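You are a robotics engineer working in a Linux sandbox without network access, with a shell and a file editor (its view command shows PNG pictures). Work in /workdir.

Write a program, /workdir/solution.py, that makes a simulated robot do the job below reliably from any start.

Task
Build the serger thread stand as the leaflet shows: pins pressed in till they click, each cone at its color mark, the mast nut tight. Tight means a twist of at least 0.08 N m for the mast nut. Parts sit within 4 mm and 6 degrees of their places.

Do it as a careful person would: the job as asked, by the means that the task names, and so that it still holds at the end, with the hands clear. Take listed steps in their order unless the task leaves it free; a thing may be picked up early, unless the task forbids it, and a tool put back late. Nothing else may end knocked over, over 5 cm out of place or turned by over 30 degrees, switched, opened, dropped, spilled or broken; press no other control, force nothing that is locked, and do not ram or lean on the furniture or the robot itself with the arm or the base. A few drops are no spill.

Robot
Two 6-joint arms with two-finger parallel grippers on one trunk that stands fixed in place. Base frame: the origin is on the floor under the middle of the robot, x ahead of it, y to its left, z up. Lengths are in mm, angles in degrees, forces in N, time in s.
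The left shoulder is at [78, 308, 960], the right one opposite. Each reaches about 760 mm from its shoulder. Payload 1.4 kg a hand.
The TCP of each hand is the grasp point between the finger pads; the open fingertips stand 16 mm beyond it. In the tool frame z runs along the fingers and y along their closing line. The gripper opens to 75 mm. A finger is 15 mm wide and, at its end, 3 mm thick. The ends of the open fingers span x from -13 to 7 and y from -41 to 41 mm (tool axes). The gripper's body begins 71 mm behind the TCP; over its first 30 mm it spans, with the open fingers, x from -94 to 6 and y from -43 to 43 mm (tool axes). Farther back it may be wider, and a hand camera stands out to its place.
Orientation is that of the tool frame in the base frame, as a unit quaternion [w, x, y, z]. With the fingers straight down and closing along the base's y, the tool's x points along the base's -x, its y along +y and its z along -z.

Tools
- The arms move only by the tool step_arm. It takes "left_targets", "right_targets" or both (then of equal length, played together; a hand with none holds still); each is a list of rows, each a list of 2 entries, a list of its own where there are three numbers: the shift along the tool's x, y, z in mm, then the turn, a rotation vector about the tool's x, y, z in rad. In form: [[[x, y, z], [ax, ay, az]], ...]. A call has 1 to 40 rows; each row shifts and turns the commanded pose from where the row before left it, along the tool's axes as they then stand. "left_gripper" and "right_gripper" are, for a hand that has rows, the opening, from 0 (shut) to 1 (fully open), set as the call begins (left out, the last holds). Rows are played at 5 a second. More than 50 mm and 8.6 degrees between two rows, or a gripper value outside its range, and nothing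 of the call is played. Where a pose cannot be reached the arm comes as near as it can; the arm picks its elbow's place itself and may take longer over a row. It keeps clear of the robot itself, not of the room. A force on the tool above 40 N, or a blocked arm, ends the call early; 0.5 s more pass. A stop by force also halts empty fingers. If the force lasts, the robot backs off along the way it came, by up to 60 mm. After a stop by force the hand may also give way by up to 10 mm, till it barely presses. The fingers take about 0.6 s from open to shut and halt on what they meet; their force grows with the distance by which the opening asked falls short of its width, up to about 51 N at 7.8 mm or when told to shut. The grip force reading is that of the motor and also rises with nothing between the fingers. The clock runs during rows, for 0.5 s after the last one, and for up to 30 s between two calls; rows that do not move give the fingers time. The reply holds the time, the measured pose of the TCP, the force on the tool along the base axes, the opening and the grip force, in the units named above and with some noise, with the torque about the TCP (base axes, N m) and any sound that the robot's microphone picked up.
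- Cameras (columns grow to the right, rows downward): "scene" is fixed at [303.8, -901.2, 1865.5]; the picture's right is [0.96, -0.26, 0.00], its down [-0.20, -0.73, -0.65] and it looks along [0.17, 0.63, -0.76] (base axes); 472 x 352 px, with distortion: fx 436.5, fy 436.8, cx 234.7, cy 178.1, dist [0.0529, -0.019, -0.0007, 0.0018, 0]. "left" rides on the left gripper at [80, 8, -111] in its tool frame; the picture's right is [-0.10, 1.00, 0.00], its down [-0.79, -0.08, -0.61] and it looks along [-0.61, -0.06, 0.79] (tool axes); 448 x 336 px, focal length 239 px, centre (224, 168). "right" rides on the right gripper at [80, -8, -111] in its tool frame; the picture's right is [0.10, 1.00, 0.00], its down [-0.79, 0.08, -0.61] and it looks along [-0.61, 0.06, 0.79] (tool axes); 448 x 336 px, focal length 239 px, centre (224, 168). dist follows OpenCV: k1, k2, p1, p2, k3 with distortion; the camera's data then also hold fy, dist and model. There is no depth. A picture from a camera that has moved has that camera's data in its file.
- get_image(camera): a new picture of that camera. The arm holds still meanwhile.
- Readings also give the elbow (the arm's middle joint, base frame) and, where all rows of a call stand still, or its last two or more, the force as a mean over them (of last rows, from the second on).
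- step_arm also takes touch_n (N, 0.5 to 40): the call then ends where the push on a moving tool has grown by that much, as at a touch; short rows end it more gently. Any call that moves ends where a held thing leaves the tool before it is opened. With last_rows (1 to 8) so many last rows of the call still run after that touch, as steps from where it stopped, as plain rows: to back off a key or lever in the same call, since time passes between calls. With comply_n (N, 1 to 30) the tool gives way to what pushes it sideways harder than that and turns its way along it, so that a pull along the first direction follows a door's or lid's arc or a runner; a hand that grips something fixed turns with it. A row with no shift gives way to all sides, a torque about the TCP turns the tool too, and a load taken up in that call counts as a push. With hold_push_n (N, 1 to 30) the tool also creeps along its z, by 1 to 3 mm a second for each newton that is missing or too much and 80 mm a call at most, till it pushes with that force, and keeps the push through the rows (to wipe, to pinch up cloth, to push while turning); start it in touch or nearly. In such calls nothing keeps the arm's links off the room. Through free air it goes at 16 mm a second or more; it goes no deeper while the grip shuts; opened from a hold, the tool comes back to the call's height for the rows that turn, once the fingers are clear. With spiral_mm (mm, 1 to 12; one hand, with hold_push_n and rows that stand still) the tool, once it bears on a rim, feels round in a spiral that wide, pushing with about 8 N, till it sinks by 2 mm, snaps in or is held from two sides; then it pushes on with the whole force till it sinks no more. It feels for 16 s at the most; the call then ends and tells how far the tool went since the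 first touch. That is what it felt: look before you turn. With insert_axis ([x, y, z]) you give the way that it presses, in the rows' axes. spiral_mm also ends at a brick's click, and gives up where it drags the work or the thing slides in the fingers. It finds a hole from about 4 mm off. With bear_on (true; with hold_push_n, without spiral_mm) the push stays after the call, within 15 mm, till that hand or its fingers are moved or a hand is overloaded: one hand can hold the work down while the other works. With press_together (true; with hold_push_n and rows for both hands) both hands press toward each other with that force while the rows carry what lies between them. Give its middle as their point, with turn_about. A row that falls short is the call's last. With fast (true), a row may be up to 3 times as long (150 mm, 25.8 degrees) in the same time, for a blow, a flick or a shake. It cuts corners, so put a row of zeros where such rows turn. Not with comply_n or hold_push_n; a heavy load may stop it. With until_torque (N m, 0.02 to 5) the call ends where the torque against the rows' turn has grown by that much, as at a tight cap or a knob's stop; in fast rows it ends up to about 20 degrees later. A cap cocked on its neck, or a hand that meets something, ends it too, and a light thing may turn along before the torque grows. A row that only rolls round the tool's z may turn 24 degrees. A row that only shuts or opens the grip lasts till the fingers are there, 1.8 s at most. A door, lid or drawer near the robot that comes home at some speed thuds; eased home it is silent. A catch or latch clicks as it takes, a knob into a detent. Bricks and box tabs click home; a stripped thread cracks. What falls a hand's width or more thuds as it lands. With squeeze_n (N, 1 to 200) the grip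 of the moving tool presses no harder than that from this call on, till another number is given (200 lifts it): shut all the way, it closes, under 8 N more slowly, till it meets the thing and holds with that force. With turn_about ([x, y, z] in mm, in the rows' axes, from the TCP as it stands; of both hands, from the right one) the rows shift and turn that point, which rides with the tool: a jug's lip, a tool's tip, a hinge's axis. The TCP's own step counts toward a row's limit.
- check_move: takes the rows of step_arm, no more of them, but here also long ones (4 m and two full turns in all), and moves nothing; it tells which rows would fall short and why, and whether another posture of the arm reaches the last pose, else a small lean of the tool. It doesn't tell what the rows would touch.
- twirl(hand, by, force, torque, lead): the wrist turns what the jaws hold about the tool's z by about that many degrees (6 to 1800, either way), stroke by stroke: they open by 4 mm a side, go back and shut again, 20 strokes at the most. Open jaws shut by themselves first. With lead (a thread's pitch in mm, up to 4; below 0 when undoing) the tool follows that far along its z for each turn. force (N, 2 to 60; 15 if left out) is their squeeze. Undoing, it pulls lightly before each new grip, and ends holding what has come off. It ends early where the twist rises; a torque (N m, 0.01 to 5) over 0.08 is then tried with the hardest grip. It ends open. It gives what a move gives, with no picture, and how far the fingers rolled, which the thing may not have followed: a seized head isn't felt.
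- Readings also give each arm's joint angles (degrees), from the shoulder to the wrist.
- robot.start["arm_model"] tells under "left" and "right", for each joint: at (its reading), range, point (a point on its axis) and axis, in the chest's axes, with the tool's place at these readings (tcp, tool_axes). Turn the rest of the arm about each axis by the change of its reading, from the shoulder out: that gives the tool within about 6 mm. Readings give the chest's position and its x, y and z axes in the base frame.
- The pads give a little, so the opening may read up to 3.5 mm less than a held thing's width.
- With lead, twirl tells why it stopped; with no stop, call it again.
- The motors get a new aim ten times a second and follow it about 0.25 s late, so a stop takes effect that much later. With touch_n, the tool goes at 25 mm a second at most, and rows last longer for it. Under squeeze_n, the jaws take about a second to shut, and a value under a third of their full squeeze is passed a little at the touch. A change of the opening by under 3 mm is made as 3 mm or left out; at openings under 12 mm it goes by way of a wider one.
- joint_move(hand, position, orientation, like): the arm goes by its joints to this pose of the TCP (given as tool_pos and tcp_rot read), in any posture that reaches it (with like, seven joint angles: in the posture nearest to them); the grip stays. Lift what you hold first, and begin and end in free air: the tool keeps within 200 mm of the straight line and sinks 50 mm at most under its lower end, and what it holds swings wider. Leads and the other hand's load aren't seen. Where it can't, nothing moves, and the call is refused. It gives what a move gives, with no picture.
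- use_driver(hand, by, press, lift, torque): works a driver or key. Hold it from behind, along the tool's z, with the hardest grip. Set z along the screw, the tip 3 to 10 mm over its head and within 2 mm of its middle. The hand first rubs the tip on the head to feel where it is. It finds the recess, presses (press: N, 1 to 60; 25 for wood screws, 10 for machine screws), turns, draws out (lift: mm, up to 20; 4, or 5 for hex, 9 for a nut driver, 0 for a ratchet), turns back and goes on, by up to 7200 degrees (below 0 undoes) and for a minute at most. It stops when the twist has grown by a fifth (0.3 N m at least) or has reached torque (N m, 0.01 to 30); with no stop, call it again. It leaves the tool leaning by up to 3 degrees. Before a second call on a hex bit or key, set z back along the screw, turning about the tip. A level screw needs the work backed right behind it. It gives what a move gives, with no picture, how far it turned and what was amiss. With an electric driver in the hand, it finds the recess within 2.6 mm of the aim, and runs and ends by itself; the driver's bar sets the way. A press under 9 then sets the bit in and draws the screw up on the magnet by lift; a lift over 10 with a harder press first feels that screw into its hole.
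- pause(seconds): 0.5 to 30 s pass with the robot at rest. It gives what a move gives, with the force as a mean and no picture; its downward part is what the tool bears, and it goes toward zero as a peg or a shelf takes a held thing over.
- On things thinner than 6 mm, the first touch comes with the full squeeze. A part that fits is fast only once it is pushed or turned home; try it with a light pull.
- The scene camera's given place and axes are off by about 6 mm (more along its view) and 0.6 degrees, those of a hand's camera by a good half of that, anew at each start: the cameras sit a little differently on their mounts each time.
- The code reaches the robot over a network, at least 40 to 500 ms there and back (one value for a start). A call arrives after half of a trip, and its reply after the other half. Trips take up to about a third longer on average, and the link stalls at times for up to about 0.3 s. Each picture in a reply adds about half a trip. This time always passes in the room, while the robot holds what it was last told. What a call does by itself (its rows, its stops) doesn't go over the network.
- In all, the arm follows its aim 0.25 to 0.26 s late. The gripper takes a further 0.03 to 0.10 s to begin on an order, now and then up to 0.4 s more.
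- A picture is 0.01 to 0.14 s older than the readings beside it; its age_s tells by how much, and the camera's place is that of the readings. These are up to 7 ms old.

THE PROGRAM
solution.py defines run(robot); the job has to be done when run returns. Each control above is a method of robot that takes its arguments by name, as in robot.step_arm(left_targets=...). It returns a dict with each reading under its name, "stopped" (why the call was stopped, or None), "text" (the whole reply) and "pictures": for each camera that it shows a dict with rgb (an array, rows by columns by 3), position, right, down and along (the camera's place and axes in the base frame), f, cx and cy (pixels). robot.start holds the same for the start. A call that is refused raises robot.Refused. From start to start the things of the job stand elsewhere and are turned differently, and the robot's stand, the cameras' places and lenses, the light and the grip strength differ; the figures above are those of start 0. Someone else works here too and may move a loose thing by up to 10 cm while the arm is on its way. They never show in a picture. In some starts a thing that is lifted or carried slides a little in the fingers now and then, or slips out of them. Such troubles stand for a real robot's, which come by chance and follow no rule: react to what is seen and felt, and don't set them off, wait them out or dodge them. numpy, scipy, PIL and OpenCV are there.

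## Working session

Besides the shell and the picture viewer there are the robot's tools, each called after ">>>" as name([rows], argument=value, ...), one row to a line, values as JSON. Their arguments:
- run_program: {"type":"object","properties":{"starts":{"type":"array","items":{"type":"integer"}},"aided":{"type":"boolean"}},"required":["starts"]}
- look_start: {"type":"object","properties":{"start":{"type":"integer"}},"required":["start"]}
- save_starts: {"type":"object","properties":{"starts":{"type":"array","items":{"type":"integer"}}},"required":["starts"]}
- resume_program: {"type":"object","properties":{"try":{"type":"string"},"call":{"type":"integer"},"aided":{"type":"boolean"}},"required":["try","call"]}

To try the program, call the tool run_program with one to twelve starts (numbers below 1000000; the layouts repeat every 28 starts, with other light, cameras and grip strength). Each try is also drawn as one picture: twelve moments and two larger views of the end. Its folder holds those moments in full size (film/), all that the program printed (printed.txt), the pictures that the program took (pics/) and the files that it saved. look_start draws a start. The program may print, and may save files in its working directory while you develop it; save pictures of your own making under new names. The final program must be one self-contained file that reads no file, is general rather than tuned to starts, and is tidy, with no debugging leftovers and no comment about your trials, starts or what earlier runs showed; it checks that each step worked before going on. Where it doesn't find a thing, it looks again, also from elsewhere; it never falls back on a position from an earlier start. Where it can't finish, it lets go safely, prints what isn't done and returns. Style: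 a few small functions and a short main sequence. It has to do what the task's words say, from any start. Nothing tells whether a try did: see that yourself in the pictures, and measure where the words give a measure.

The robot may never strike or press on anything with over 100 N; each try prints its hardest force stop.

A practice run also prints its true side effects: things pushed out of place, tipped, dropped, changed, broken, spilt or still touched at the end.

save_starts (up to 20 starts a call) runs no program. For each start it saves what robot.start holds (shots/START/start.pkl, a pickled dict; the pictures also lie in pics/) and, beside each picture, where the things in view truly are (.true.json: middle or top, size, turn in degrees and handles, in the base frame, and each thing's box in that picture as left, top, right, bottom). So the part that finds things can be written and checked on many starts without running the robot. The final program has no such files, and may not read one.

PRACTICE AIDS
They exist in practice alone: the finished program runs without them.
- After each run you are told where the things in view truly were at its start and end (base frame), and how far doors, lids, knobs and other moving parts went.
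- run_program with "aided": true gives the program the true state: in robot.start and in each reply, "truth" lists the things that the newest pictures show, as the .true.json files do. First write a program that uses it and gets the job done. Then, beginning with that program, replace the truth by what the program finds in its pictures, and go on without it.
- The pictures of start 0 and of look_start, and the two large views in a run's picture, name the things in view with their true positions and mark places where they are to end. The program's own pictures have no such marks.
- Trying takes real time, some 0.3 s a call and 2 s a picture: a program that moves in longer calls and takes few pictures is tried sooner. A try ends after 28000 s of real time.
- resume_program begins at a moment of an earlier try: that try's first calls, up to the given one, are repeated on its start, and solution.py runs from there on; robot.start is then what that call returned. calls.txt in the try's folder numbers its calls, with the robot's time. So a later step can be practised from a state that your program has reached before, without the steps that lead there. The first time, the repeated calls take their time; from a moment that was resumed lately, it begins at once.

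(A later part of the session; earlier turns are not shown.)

View /workdir/v/a.png

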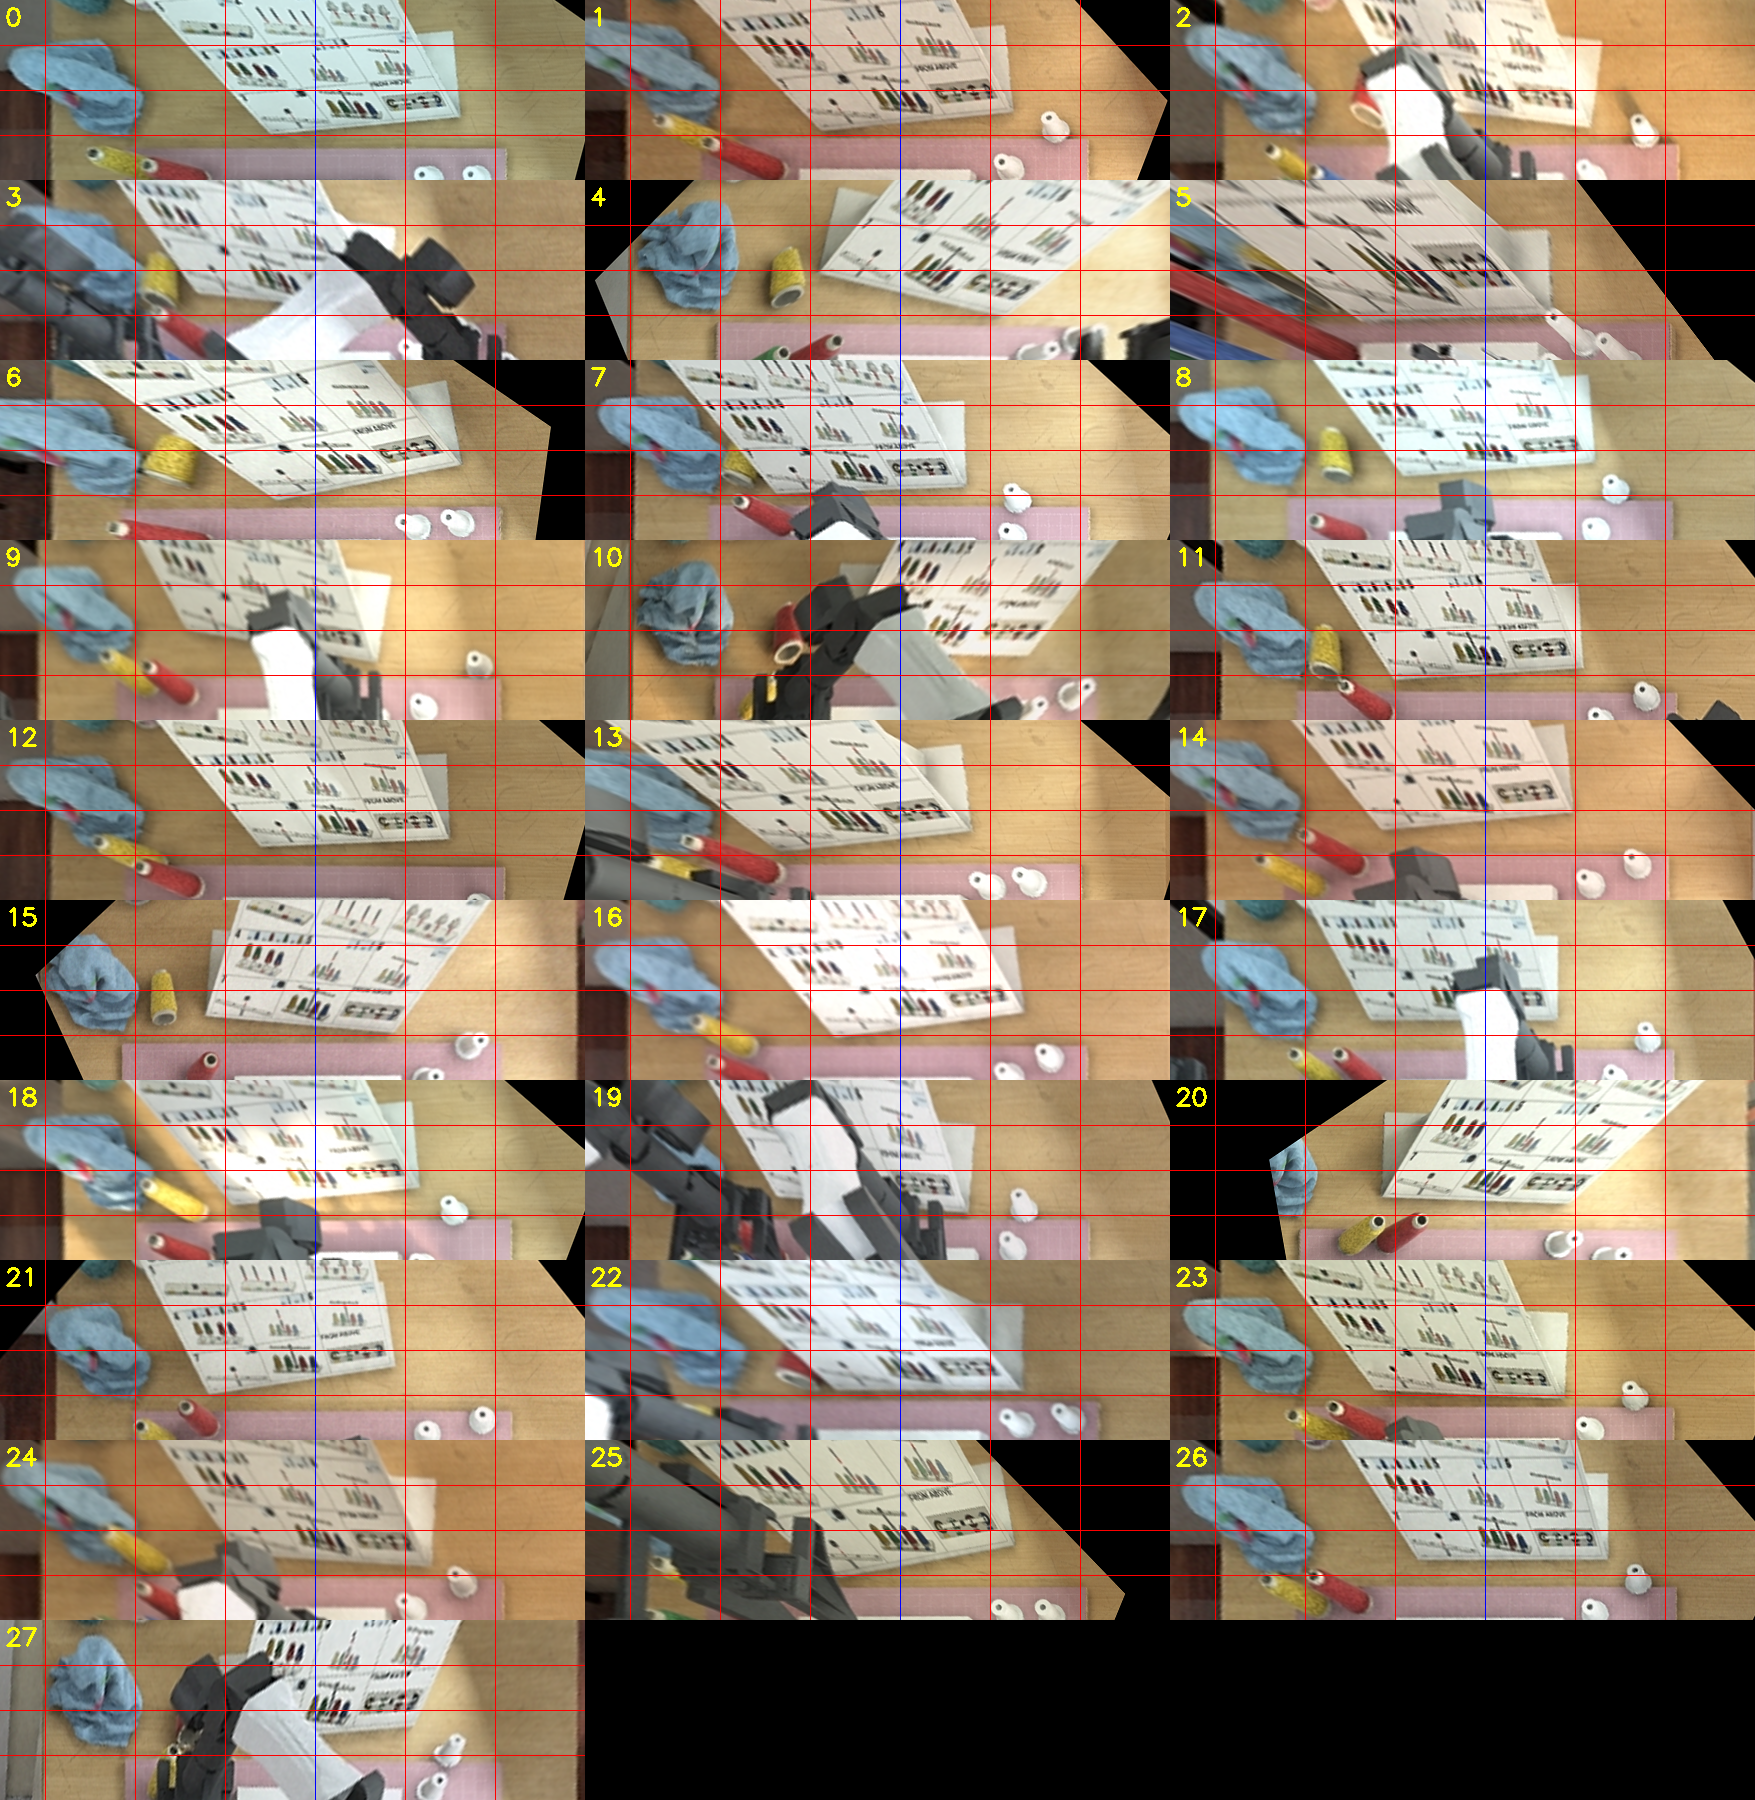

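View /workdir/v/b.png

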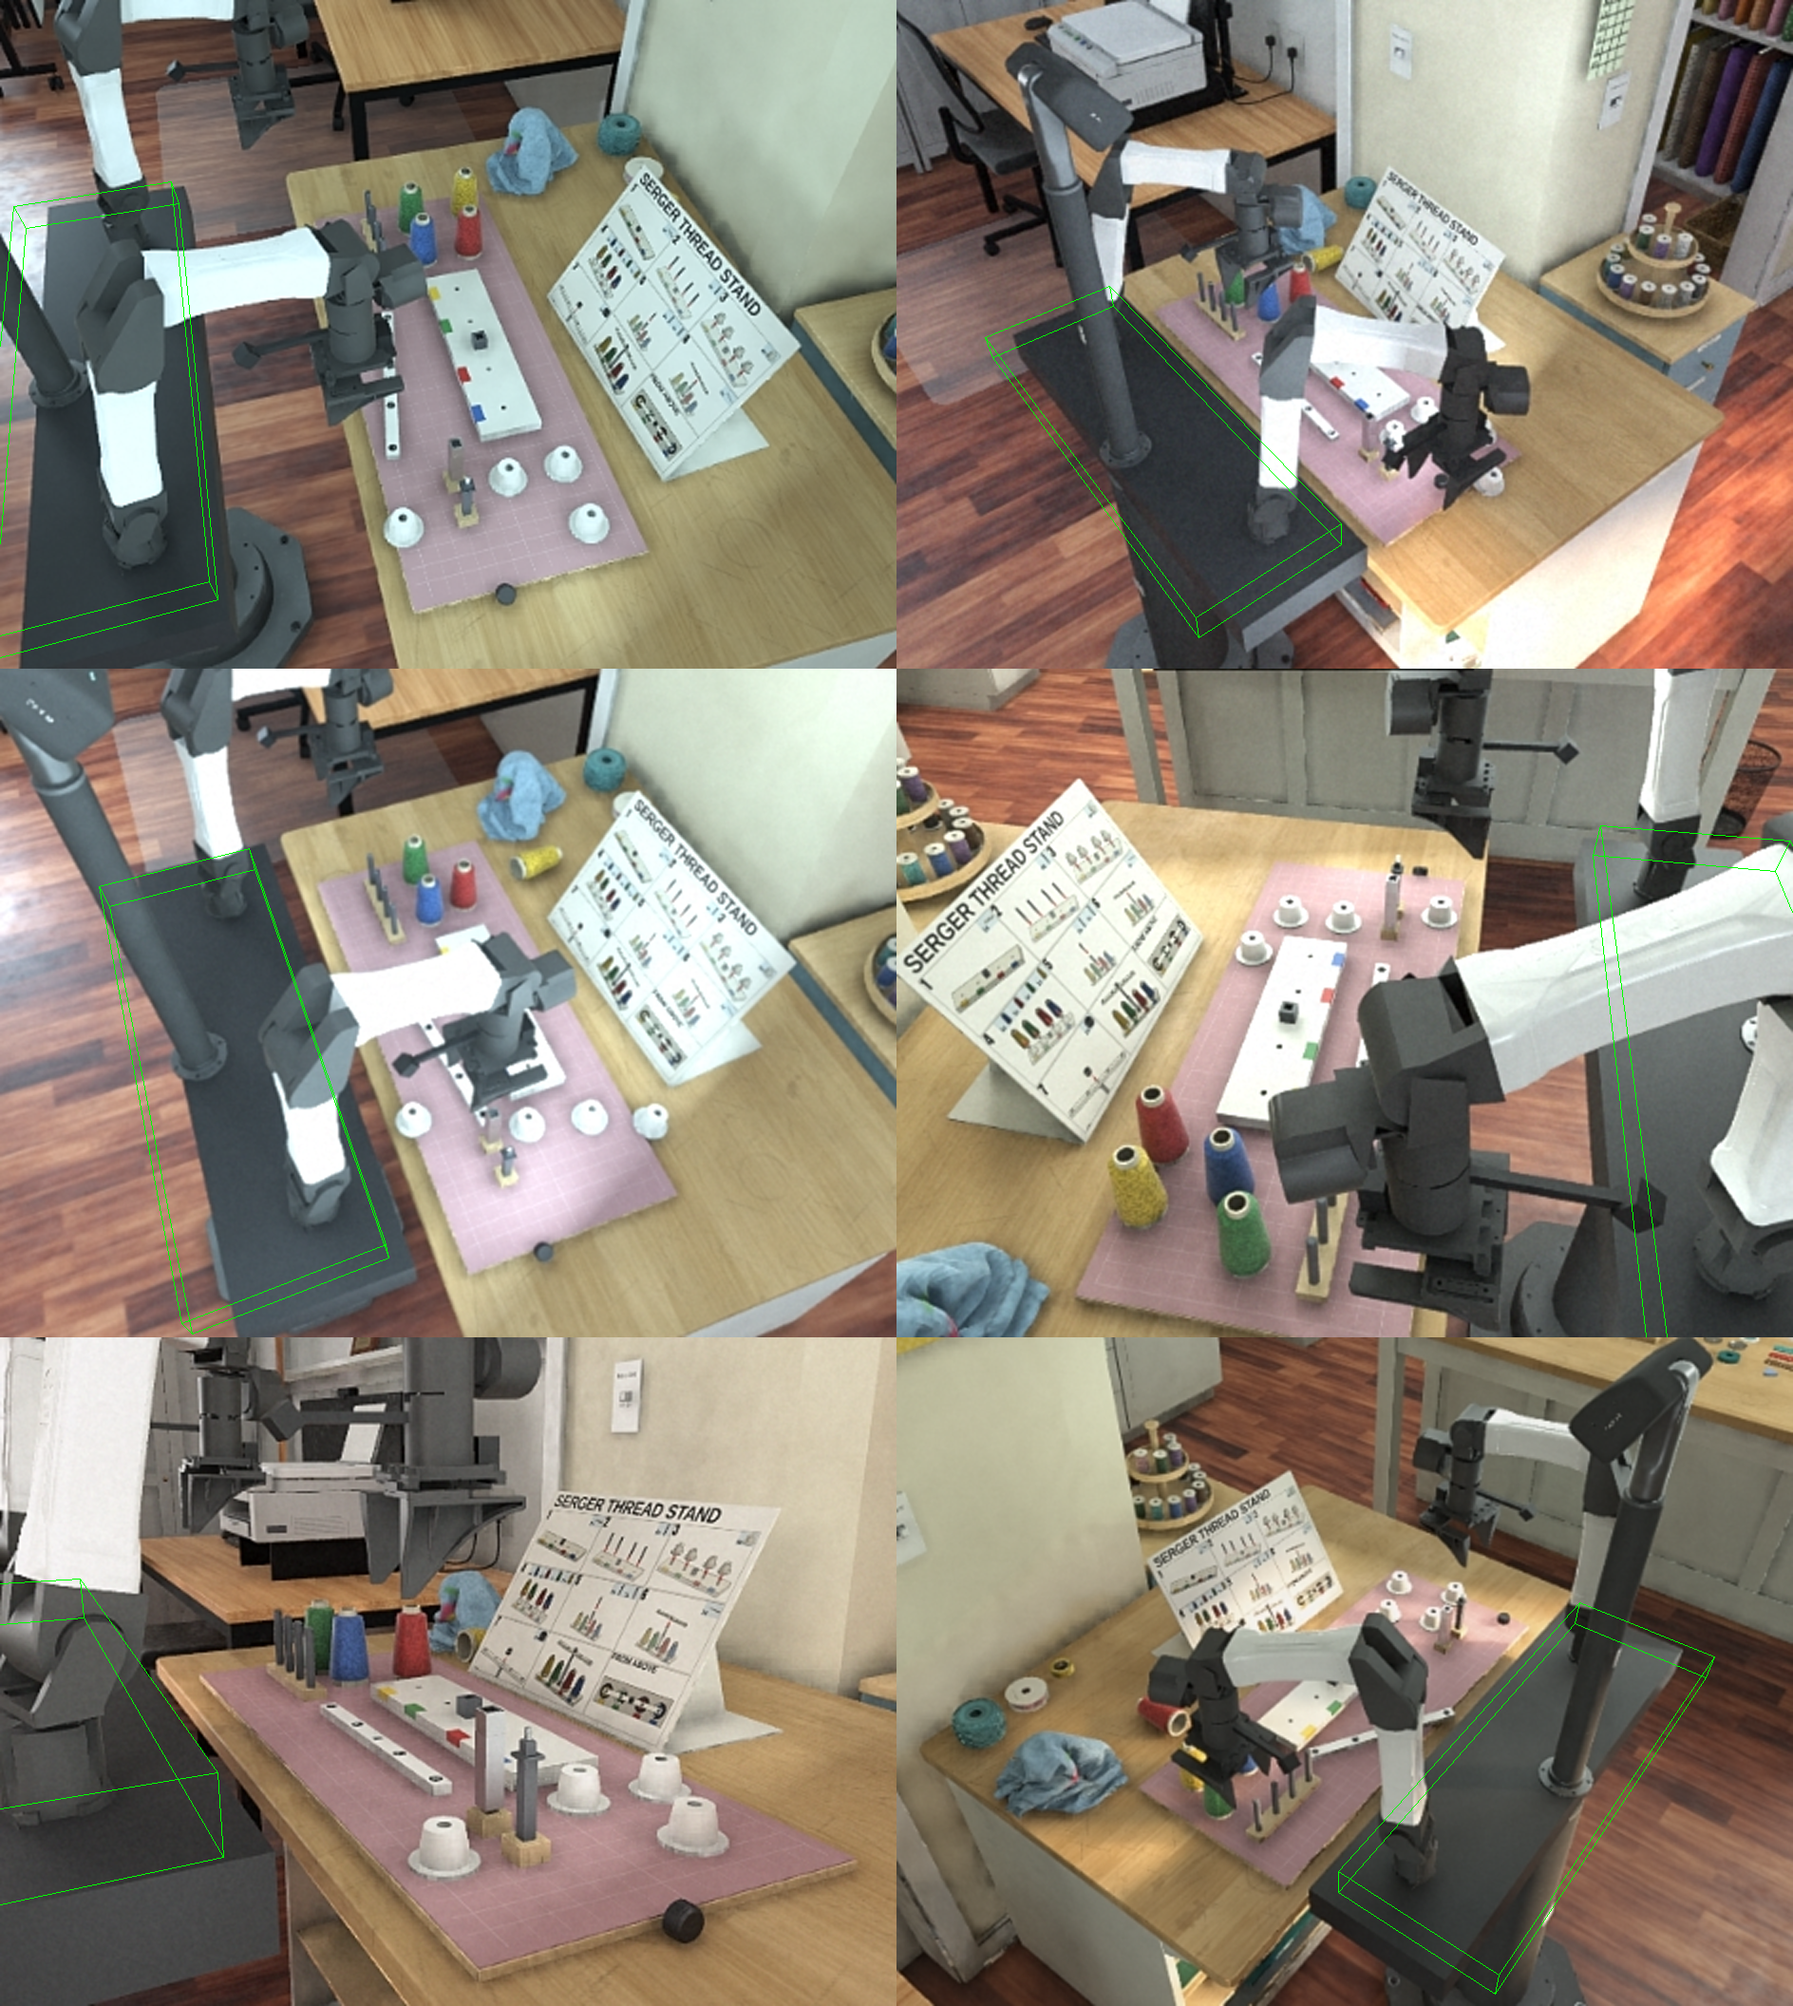

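```bash
cd /workdir && ls && cat tools.py kin.py vis.py model0.py
```

```text
ba.py
err.py
err2.py
errs.pkl
fba.py
kin.py
model0.py
ov.py
par.json
pics
poses.pkl
runs
shots
solution.py
start0
t1.py
t2.py
t3.py
t4.py
tools.py
v
vis.py
import pickle, json, numpy as np, cv2
from PIL import Image
def load(s): return pickle.load(open(f'/workdir/shots/{s}/start.pkl','rb'))
def up(a,k): return cv2.resize(a,None,fx=k,fy=k,interpolation=cv2.INTER_CUBIC)
def save(a,n): Image.fromarray(a).save(f'/workdir/v/{n}.png')
def grid(ims,cols):
    h=max(i.shape[0] for i in ims); w=max(i.shape[1] for i in ims)
    rows=(len(ims)+cols-1)//cols
    o=np.zeros((rows*h,cols*w,3),np.uint8)
    for k,i in enumerate(ims): o[k//cols*h:k//cols*h+i.shape[0],k%cols*w:k%cols*w+i.shape[1]]=i
    return o
def truth(s):
    out={}
    for c in ('scene','left','right'):
        for t in json.load(open(f'/workdir/shots/{s}/pics/000_{c}.true.json'))['things']:
            out[(t['name'],tuple(t.get('centre',t.get('top'))))]=t
    return [out[k] for k in sorted(out)]
def origin(s):
    for t in truth(s):
        if t['name']=='steel mast': return np.array([t['centre'][0]+65,t['centre'][1]+240,751.])
def proj(c,P):
    d=np.asarray(P,float)-c['position']; z=d@c['along']; x=d@c['right']/z; y=d@c['down']/z
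    if c.get('dist') is not None:
        k1,k2,p1,p2,k3=c['dist']; r=x*x+y*y; g=1+k1*r+k2*r*r
        x,y=x*g+2*p1*x*y+p2*(r+2*x*x),y*g+p1*(r+2*y*y)+2*p2*x*y
    return np.stack([c['cx']+c['f']*x,c['cy']+c.get('fy',c['f'])*y],-1)
def rect(c,x0,x1,y0,y1,z,k=1):
    X,Y=np.meshgrid(np.arange(x1,x0,-1/k),np.arange(y1,y0,-1/k),indexing='ij')
    uv=proj(c,np.stack([X,Y,X*0+z],-1)).astype(np.float32)-.5
    return cv2.remap(c['rgb'],uv[...,0],uv[...,1],cv2.INTER_CUBIC)
import numpy as np
from scipy.spatial.transform import Rotation as Rot
class Kin:
    def __init__(s,start,hand):
        m=start['arm_model'][hand]; k=[0,1,3,4,5,6]
        s.at=np.array(m['at'])[k]; s.rng=np.array(m['range'])[k]
        s.pt=np.array(m['point'])[k]+np.array(start['chest position']); s.ax=np.array(m['axis'])[k]
        s.ax/=np.linalg.norm(s.ax,axis=1)[:,None]
        s.tcp=np.array(m['tcp'])+np.array(start['chest position'])
        s.R0=Rot.from_matrix(np.array(m['tool_axes']).T).as_matrix()
    def fk(s,q,full=False):
        R=np.eye(3); t=np.zeros(3); P=[];A=[]
        for i in range(6):
            P.append(R@s.pt[i]+t); A.append(R@s.ax[i])
            r=Rot.from_rotvec(s.ax[i]*np.radians(q[i]-s.at[i])).as_matrix()
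            t=t+R@(s.pt[i]-r@s.pt[i]); R=R@r
        if full: return R@s.tcp+t,R@s.R0,np.array(P),np.array(A)
        return R@s.tcp+t,R@s.R0
    def ik(s,p,R,q0=None,it=60):
        q=np.array(s.at if q0 is None else q0,float)
        for _ in range(it):
            p1,R1,P,A=s.fk(q,True)
            e=np.r_[p-p1,200*Rot.from_matrix(R@R1.T).as_rotvec()]
            if np.linalg.norm(e)<.05: break
            J=np.vstack([np.cross(A,p1-P).T,200*A.T])
            d=np.degrees(np.linalg.solve(J.T@J+50*np.eye(6),J.T@e))
            d*=min(1,20/abs(d).max())
            q=np.clip(q+d,s.rng[:,0],s.rng[:,1])
        return q,np.linalg.norm(e)
DOWN=np.diag([-1.,1,-1])
def ori(yaw,tilt=0,roll=0):
    return Rot.from_euler('z',yaw,degrees=True).as_matrix()@Rot.from_euler('y',-tilt,degrees=True).as_matrix()@DOWN@Rot.from_euler('z',roll,degrees=True).as_matrix()
import numpy as np, cv2
from scipy.spatial import ConvexHull
from scipy.spatial.transform import Rotation as Rot
F=239.1; C=np.array([223.5,167.5])
def pose(p=(0,0,0),R=np.eye(3)):
    T=np.eye(4); T[:3,:3]=R; T[:3,3]=p; return T
def twist(x): return pose(x[:3],Rot.from_rotvec(x[3:]).as_matrix())
def untwist(T): return np.r_[T[:3,3],Rot.from_matrix(T[:3,:3]).as_rotvec()]
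inv=np.linalg.inv
def at(T,P): return np.asarray(P)@T[:3,:3].T+T[:3,3]
class Solid:
    lazy=False
    def __init__(s,V,step=3.):
        V=np.asarray(V,float); s.V0=V
        if Solid.lazy: return
        h=ConvexHull(V); s.V=V[h.vertices]; ab=[]
        s.planes=h.equations[np.unique(h.equations.round(4),axis=0,return_index=True)[1]]
        out=[]
        for i,nb in enumerate(h.neighbors):
            for k,j in enumerate(nb):
                n1,n2=h.equations[i,:3],h.equations[j,:3]
                if j<i or n1@n2>.99999: continue
                a,b=V[np.delete(h.simplices[i],k)]; L=np.linalg.norm(b-a)
                if L<.3: continue
                m=max(1,round(L/step))
                out+=[np.r_[a+(b-a)*(t+.5)/m,(b-a)/m,n1,n2] for t in range(m)]
                ab+=[(*np.delete(h.simplices[i],k),(t+.5)/m) for t in range(m)]
        s.E=np.array(out); s.ab=np.array(ab)
def box(x0,x1,y0,y1,z0,z1,step=3.): return Solid([(x,y,z) for x in(x0,x1) for y in(y0,y1) for z in(z0,z1)],step)
def sq(w,z0,z1,x=0,y=0,step=2.): return box(x-w/2,x+w/2,y-w/2,y+w/2,z0,z1,step)
def rnd(prof,x=0,y=0,n=32,step=3.):
    a=np.arange(n)*2*np.pi/n
    return Solid([(x+r*np.cos(t),y+r*np.sin(t),z) for r,z in prof for t in a],step)
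def cam_pose(c):
    return pose(c['position'],Rot.from_matrix(np.array([c['right'],c['down'],c['along']]).T).as_matrix())
def pix(Q): return Q[...,:2]/Q[...,2:]*F+C
def hidden(eye,P,solids,m=-.25):
    out=np.zeros(len(P),bool)
    for s in solids:
        a=s.planes[:,:3]@eye+s.planes[:,3]-m; b=P@s.planes[:,:3].T+s.planes[:,3]-m
        t=a/(a-b+1e-12)
        lo=np.where(a>0,np.where(b>0,2,t),0).max(1); hi=np.where((a<=0)&(b>0),t,1).min(1)
        out|=lo<hi
    return out
def samples(solids,T,blockers=()):
    """T: model -> camera"""
    eye=inv(T)[:3,3]; E=np.vstack([s.E for s in solids]); ids=np.arange(len(E))
    d=eye-E[:,:3]; d/=np.linalg.norm(d,axis=1)[:,None]
    f1=(d*E[:,6:9]).sum(1); f2=(d*E[:,9:]).sum(1); crease=(E[:,6:9]*E[:,9:]).sum(1)<.85
    k=(f1*f2<0)|(crease&(np.minimum(f1,f2)>0))
    Q=at(T,E[:,:3]); k&=Q[:,2]>25
    uv=pix(Q); k&=(abs(uv-C)<C-4).all(1)
    ids=ids[k]; ids=ids[~hidden(eye,E[ids,:3],solids)]
    for S,Tb,m in blockers:
        W=inv(Tb); ids=ids[~hidden(W[:3,3],at(W,Q[ids]),S,m)]
    t=pix(at(T,E[ids,:3]+E[ids,3:6]))-uv[ids]; L=np.linalg.norm(t,axis=1)+1e-9
    return ids,E[ids,:3],uv[ids],np.c_[t[:,1],-t[:,0]]/L[:,None],np.minimum(L/2.5,1)
def look(img,uv):
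    return cv2.remap(img,uv[...,0].astype(np.float32),uv[...,1].astype(np.float32),cv2.INTER_LINEAR,borderMode=cv2.BORDER_REPLICATE)
class View:
    def __init__(s,rgb):
        s.rgb=rgb; g=cv2.GaussianBlur(rgb.astype(np.float32),(0,0),.7)
        s.gx=cv2.Sobel(g,-1,1,0,scale=1/8); s.gy=cv2.Sobel(g,-1,0,1,scale=1/8)
        s.dirs=None
    def edges(s,uv,n,r):
        o=np.arange(-r-.5,r+.6,.5); p=uv[:,None]+o[None,:,None]*n[:,None]
        gx,gy=look(s.gx,p),look(s.gy,p); a=n[:,0,None,None]; b=n[:,1,None,None]
        g=np.linalg.norm(gx*a+gy*b,axis=2); h=np.linalg.norm(gy*a-gx*b,axis=2)
        m=g[:,1:-1]; peak=(m>=g[:,:-2])&(m>g[:,2:])&(m>1.5*h[:,1:-1])&(m>3.5)
        sc=peak*np.sqrt(m)*np.exp(-.5*(o[1:-1]/(.6*r))**2); j=sc.argmax(1); i=np.arange(len(j))
        l,c,rr=g[i,j],g[i,j+1],g[i,j+2]
        return o[j+1]+.25*(l-rr)/np.minimum(l-2*c+rr,-1e-6),np.where(sc[i,j]>0,np.minimum(c/14,1),0)
    def maps(s):
        if s.dirs is None:
            s.dirs=[]
            for a in np.arange(8)*np.pi/8:
                c,d=np.cos(a),np.sin(a)
                g=np.linalg.norm(s.gx*c+s.gy*d,axis=2)-np.linalg.norm(s.gy*c-s.gx*d,axis=2)
                s.dirs.append(cv2.GaussianBlur(cv2.dilate(np.clip((g-2)/14,0,1).astype(np.float32),np.ones((2,2))),(0,0),1.))
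            s.dirs=np.array(s.dirs)
        return s.dirs
def coarse(v,solids,T,blockers,rng=26):
    ids,P,uv,n,w=samples(solids,T,blockers)
    if len(P)<20: return T,0
    k=np.arange(len(P))[::max(1,len(P)//400)]; Q=at(T,P[k]); w=w[k]
    b=np.round(np.arctan2(n[k,1],n[k,0])/np.pi*8).astype(int)%8
    g=np.arange(-rng,rng+1,2)/F
    rv=np.array(np.meshgrid(g,g,np.radians(np.arange(-4,4.1,1.)))).reshape(3,-1).T
    Rs=Rot.from_rotvec(rv).as_matrix()
    u=np.round(pix(np.einsum('rij,nj->rni',Rs,Q))).astype(int)
    sc=(v.maps()[b,np.clip(u[...,1],0,335),np.clip(u[...,0],0,447)]*w).sum(1)/w.sum()
    j=sc.argmax(); return pose(R=Rs[j])@T,sc[j]
def jac(T,P,n):
    Q=at(T,P); z=Q[:,2:]
    g=np.c_[n*F/z,-(n*Q[:,:2]).sum(1,keepdims=True)*F/z**2]@T[:3,:3]
    return np.c_[g,np.cross(P,g)]
def refine(v,solids,T,blockers,radii=(5,4,3,2,2,1.5)):
    for r in radii:
        ids,P,uv,n,w=samples(solids,T,blockers)
        if len(P)<20: return T,0,0,None
        d,c=v.edges(uv,n,r); J=jac(T,P,n); x=np.zeros(6)
        for _ in range(5):
            e=d-J@x; W=w*c/(1+(e/(.25*r))**2)**2
            H=J.T@(J*W[:,None])+np.diag([1e-3]*3+[10]*3); x=np.linalg.solve(H,J.T@(W*d))
        T=T@twist(x)
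    e=d-J@x; ok=(abs(e)<.7)&(c>0)
    return T,(w*ok).sum()/w.sum(),np.sqrt((W*e*e).sum()/W.sum()),H
def draw(rgb,items,k=2,flip=True):
    im=cv2.resize(rgb,None,fx=k,fy=k,interpolation=cv2.INTER_CUBIC)
    for solids,T,bl,col in items:
        for u,vv in (samples(solids,T,bl)[2]+.5)*k-.5: cv2.circle(im,(int(round(u*16)),int(round(vv*16))),10,col,-1,cv2.LINE_AA,4)
    return np.ascontiguousarray(im[::-1,::-1]) if flip else im
from vis import *
PAR=dict(bz0=3,bx0=-5,bx1=95,by=180,bz=16,hx=45,h1=56,h2=138,hr=4,mw=15,mx=13,mz=5,sw=24,sz=36,si=12,
   rx=-70,rw=15,ry0=205,ry1=387,rz=14,mbx=-65,mbw=14,mby=14,mbz=16)
def board(p=PAR,mat=True):
    p=type('o',(),p)
    S=[box(p.bx0,p.bx1,-p.by,p.by,p.bz0,p.bz),sq(p.sw,p.bz,p.sz,p.hx),sq(p.si,p.sz,p.sz+.1,p.hx)]
    for y in(-p.h2,-p.h1,p.h1,p.h2):
        S+=[rnd([(p.hr,p.bz),(p.hr,p.bz+.1)],p.hx,y,n=16),box(p.bx0-.1,p.mx,y-p.mw,y+p.mw,p.mz,p.bz+.1)]
    S+=[box(p.rx-p.rw,p.rx+p.rw,p.ry0,p.ry1,0,p.rz)]+[box(p.mbx-p.mbw,p.mbx+p.mbw,y-p.mby,y+p.mby,0,p.mbz) for y in(-240,-300)]
    if mat: S+=[box(-175,175,-420,420,-.1,0,step=8)]
    return S
def finger(sgn,op):
    y=op/2
    return Solid([(x,sgn*(y+b),z) for x,b,z in [(6,0,16),(6,3,16),(-8,0,16),(-8,3,16),(8,0,-72),(8,28,-62),(8,28,-100),(-70,0,-72),(-70,25,-72),(8,0,-100)]])
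def grip(op): return [finger(1,op),finger(-1,op),box(-94,10,-45,45,-160,-66)]
def tool_pose(r,h):
    w,x,y,z=r[h+'_tcp_rot']; return pose(r[h+'_tool_pos'],Rot.from_quat([x,y,z,w]).as_matrix())
MOUNT={'left':twist(np.r_[81.3,7.79,-110.09,np.radians([-28.44,-31.37,91.76])]),'right':twist(np.r_[80.75,-9.37,-112.25,np.radians([-30.57,-27.73,81.08])])}
```

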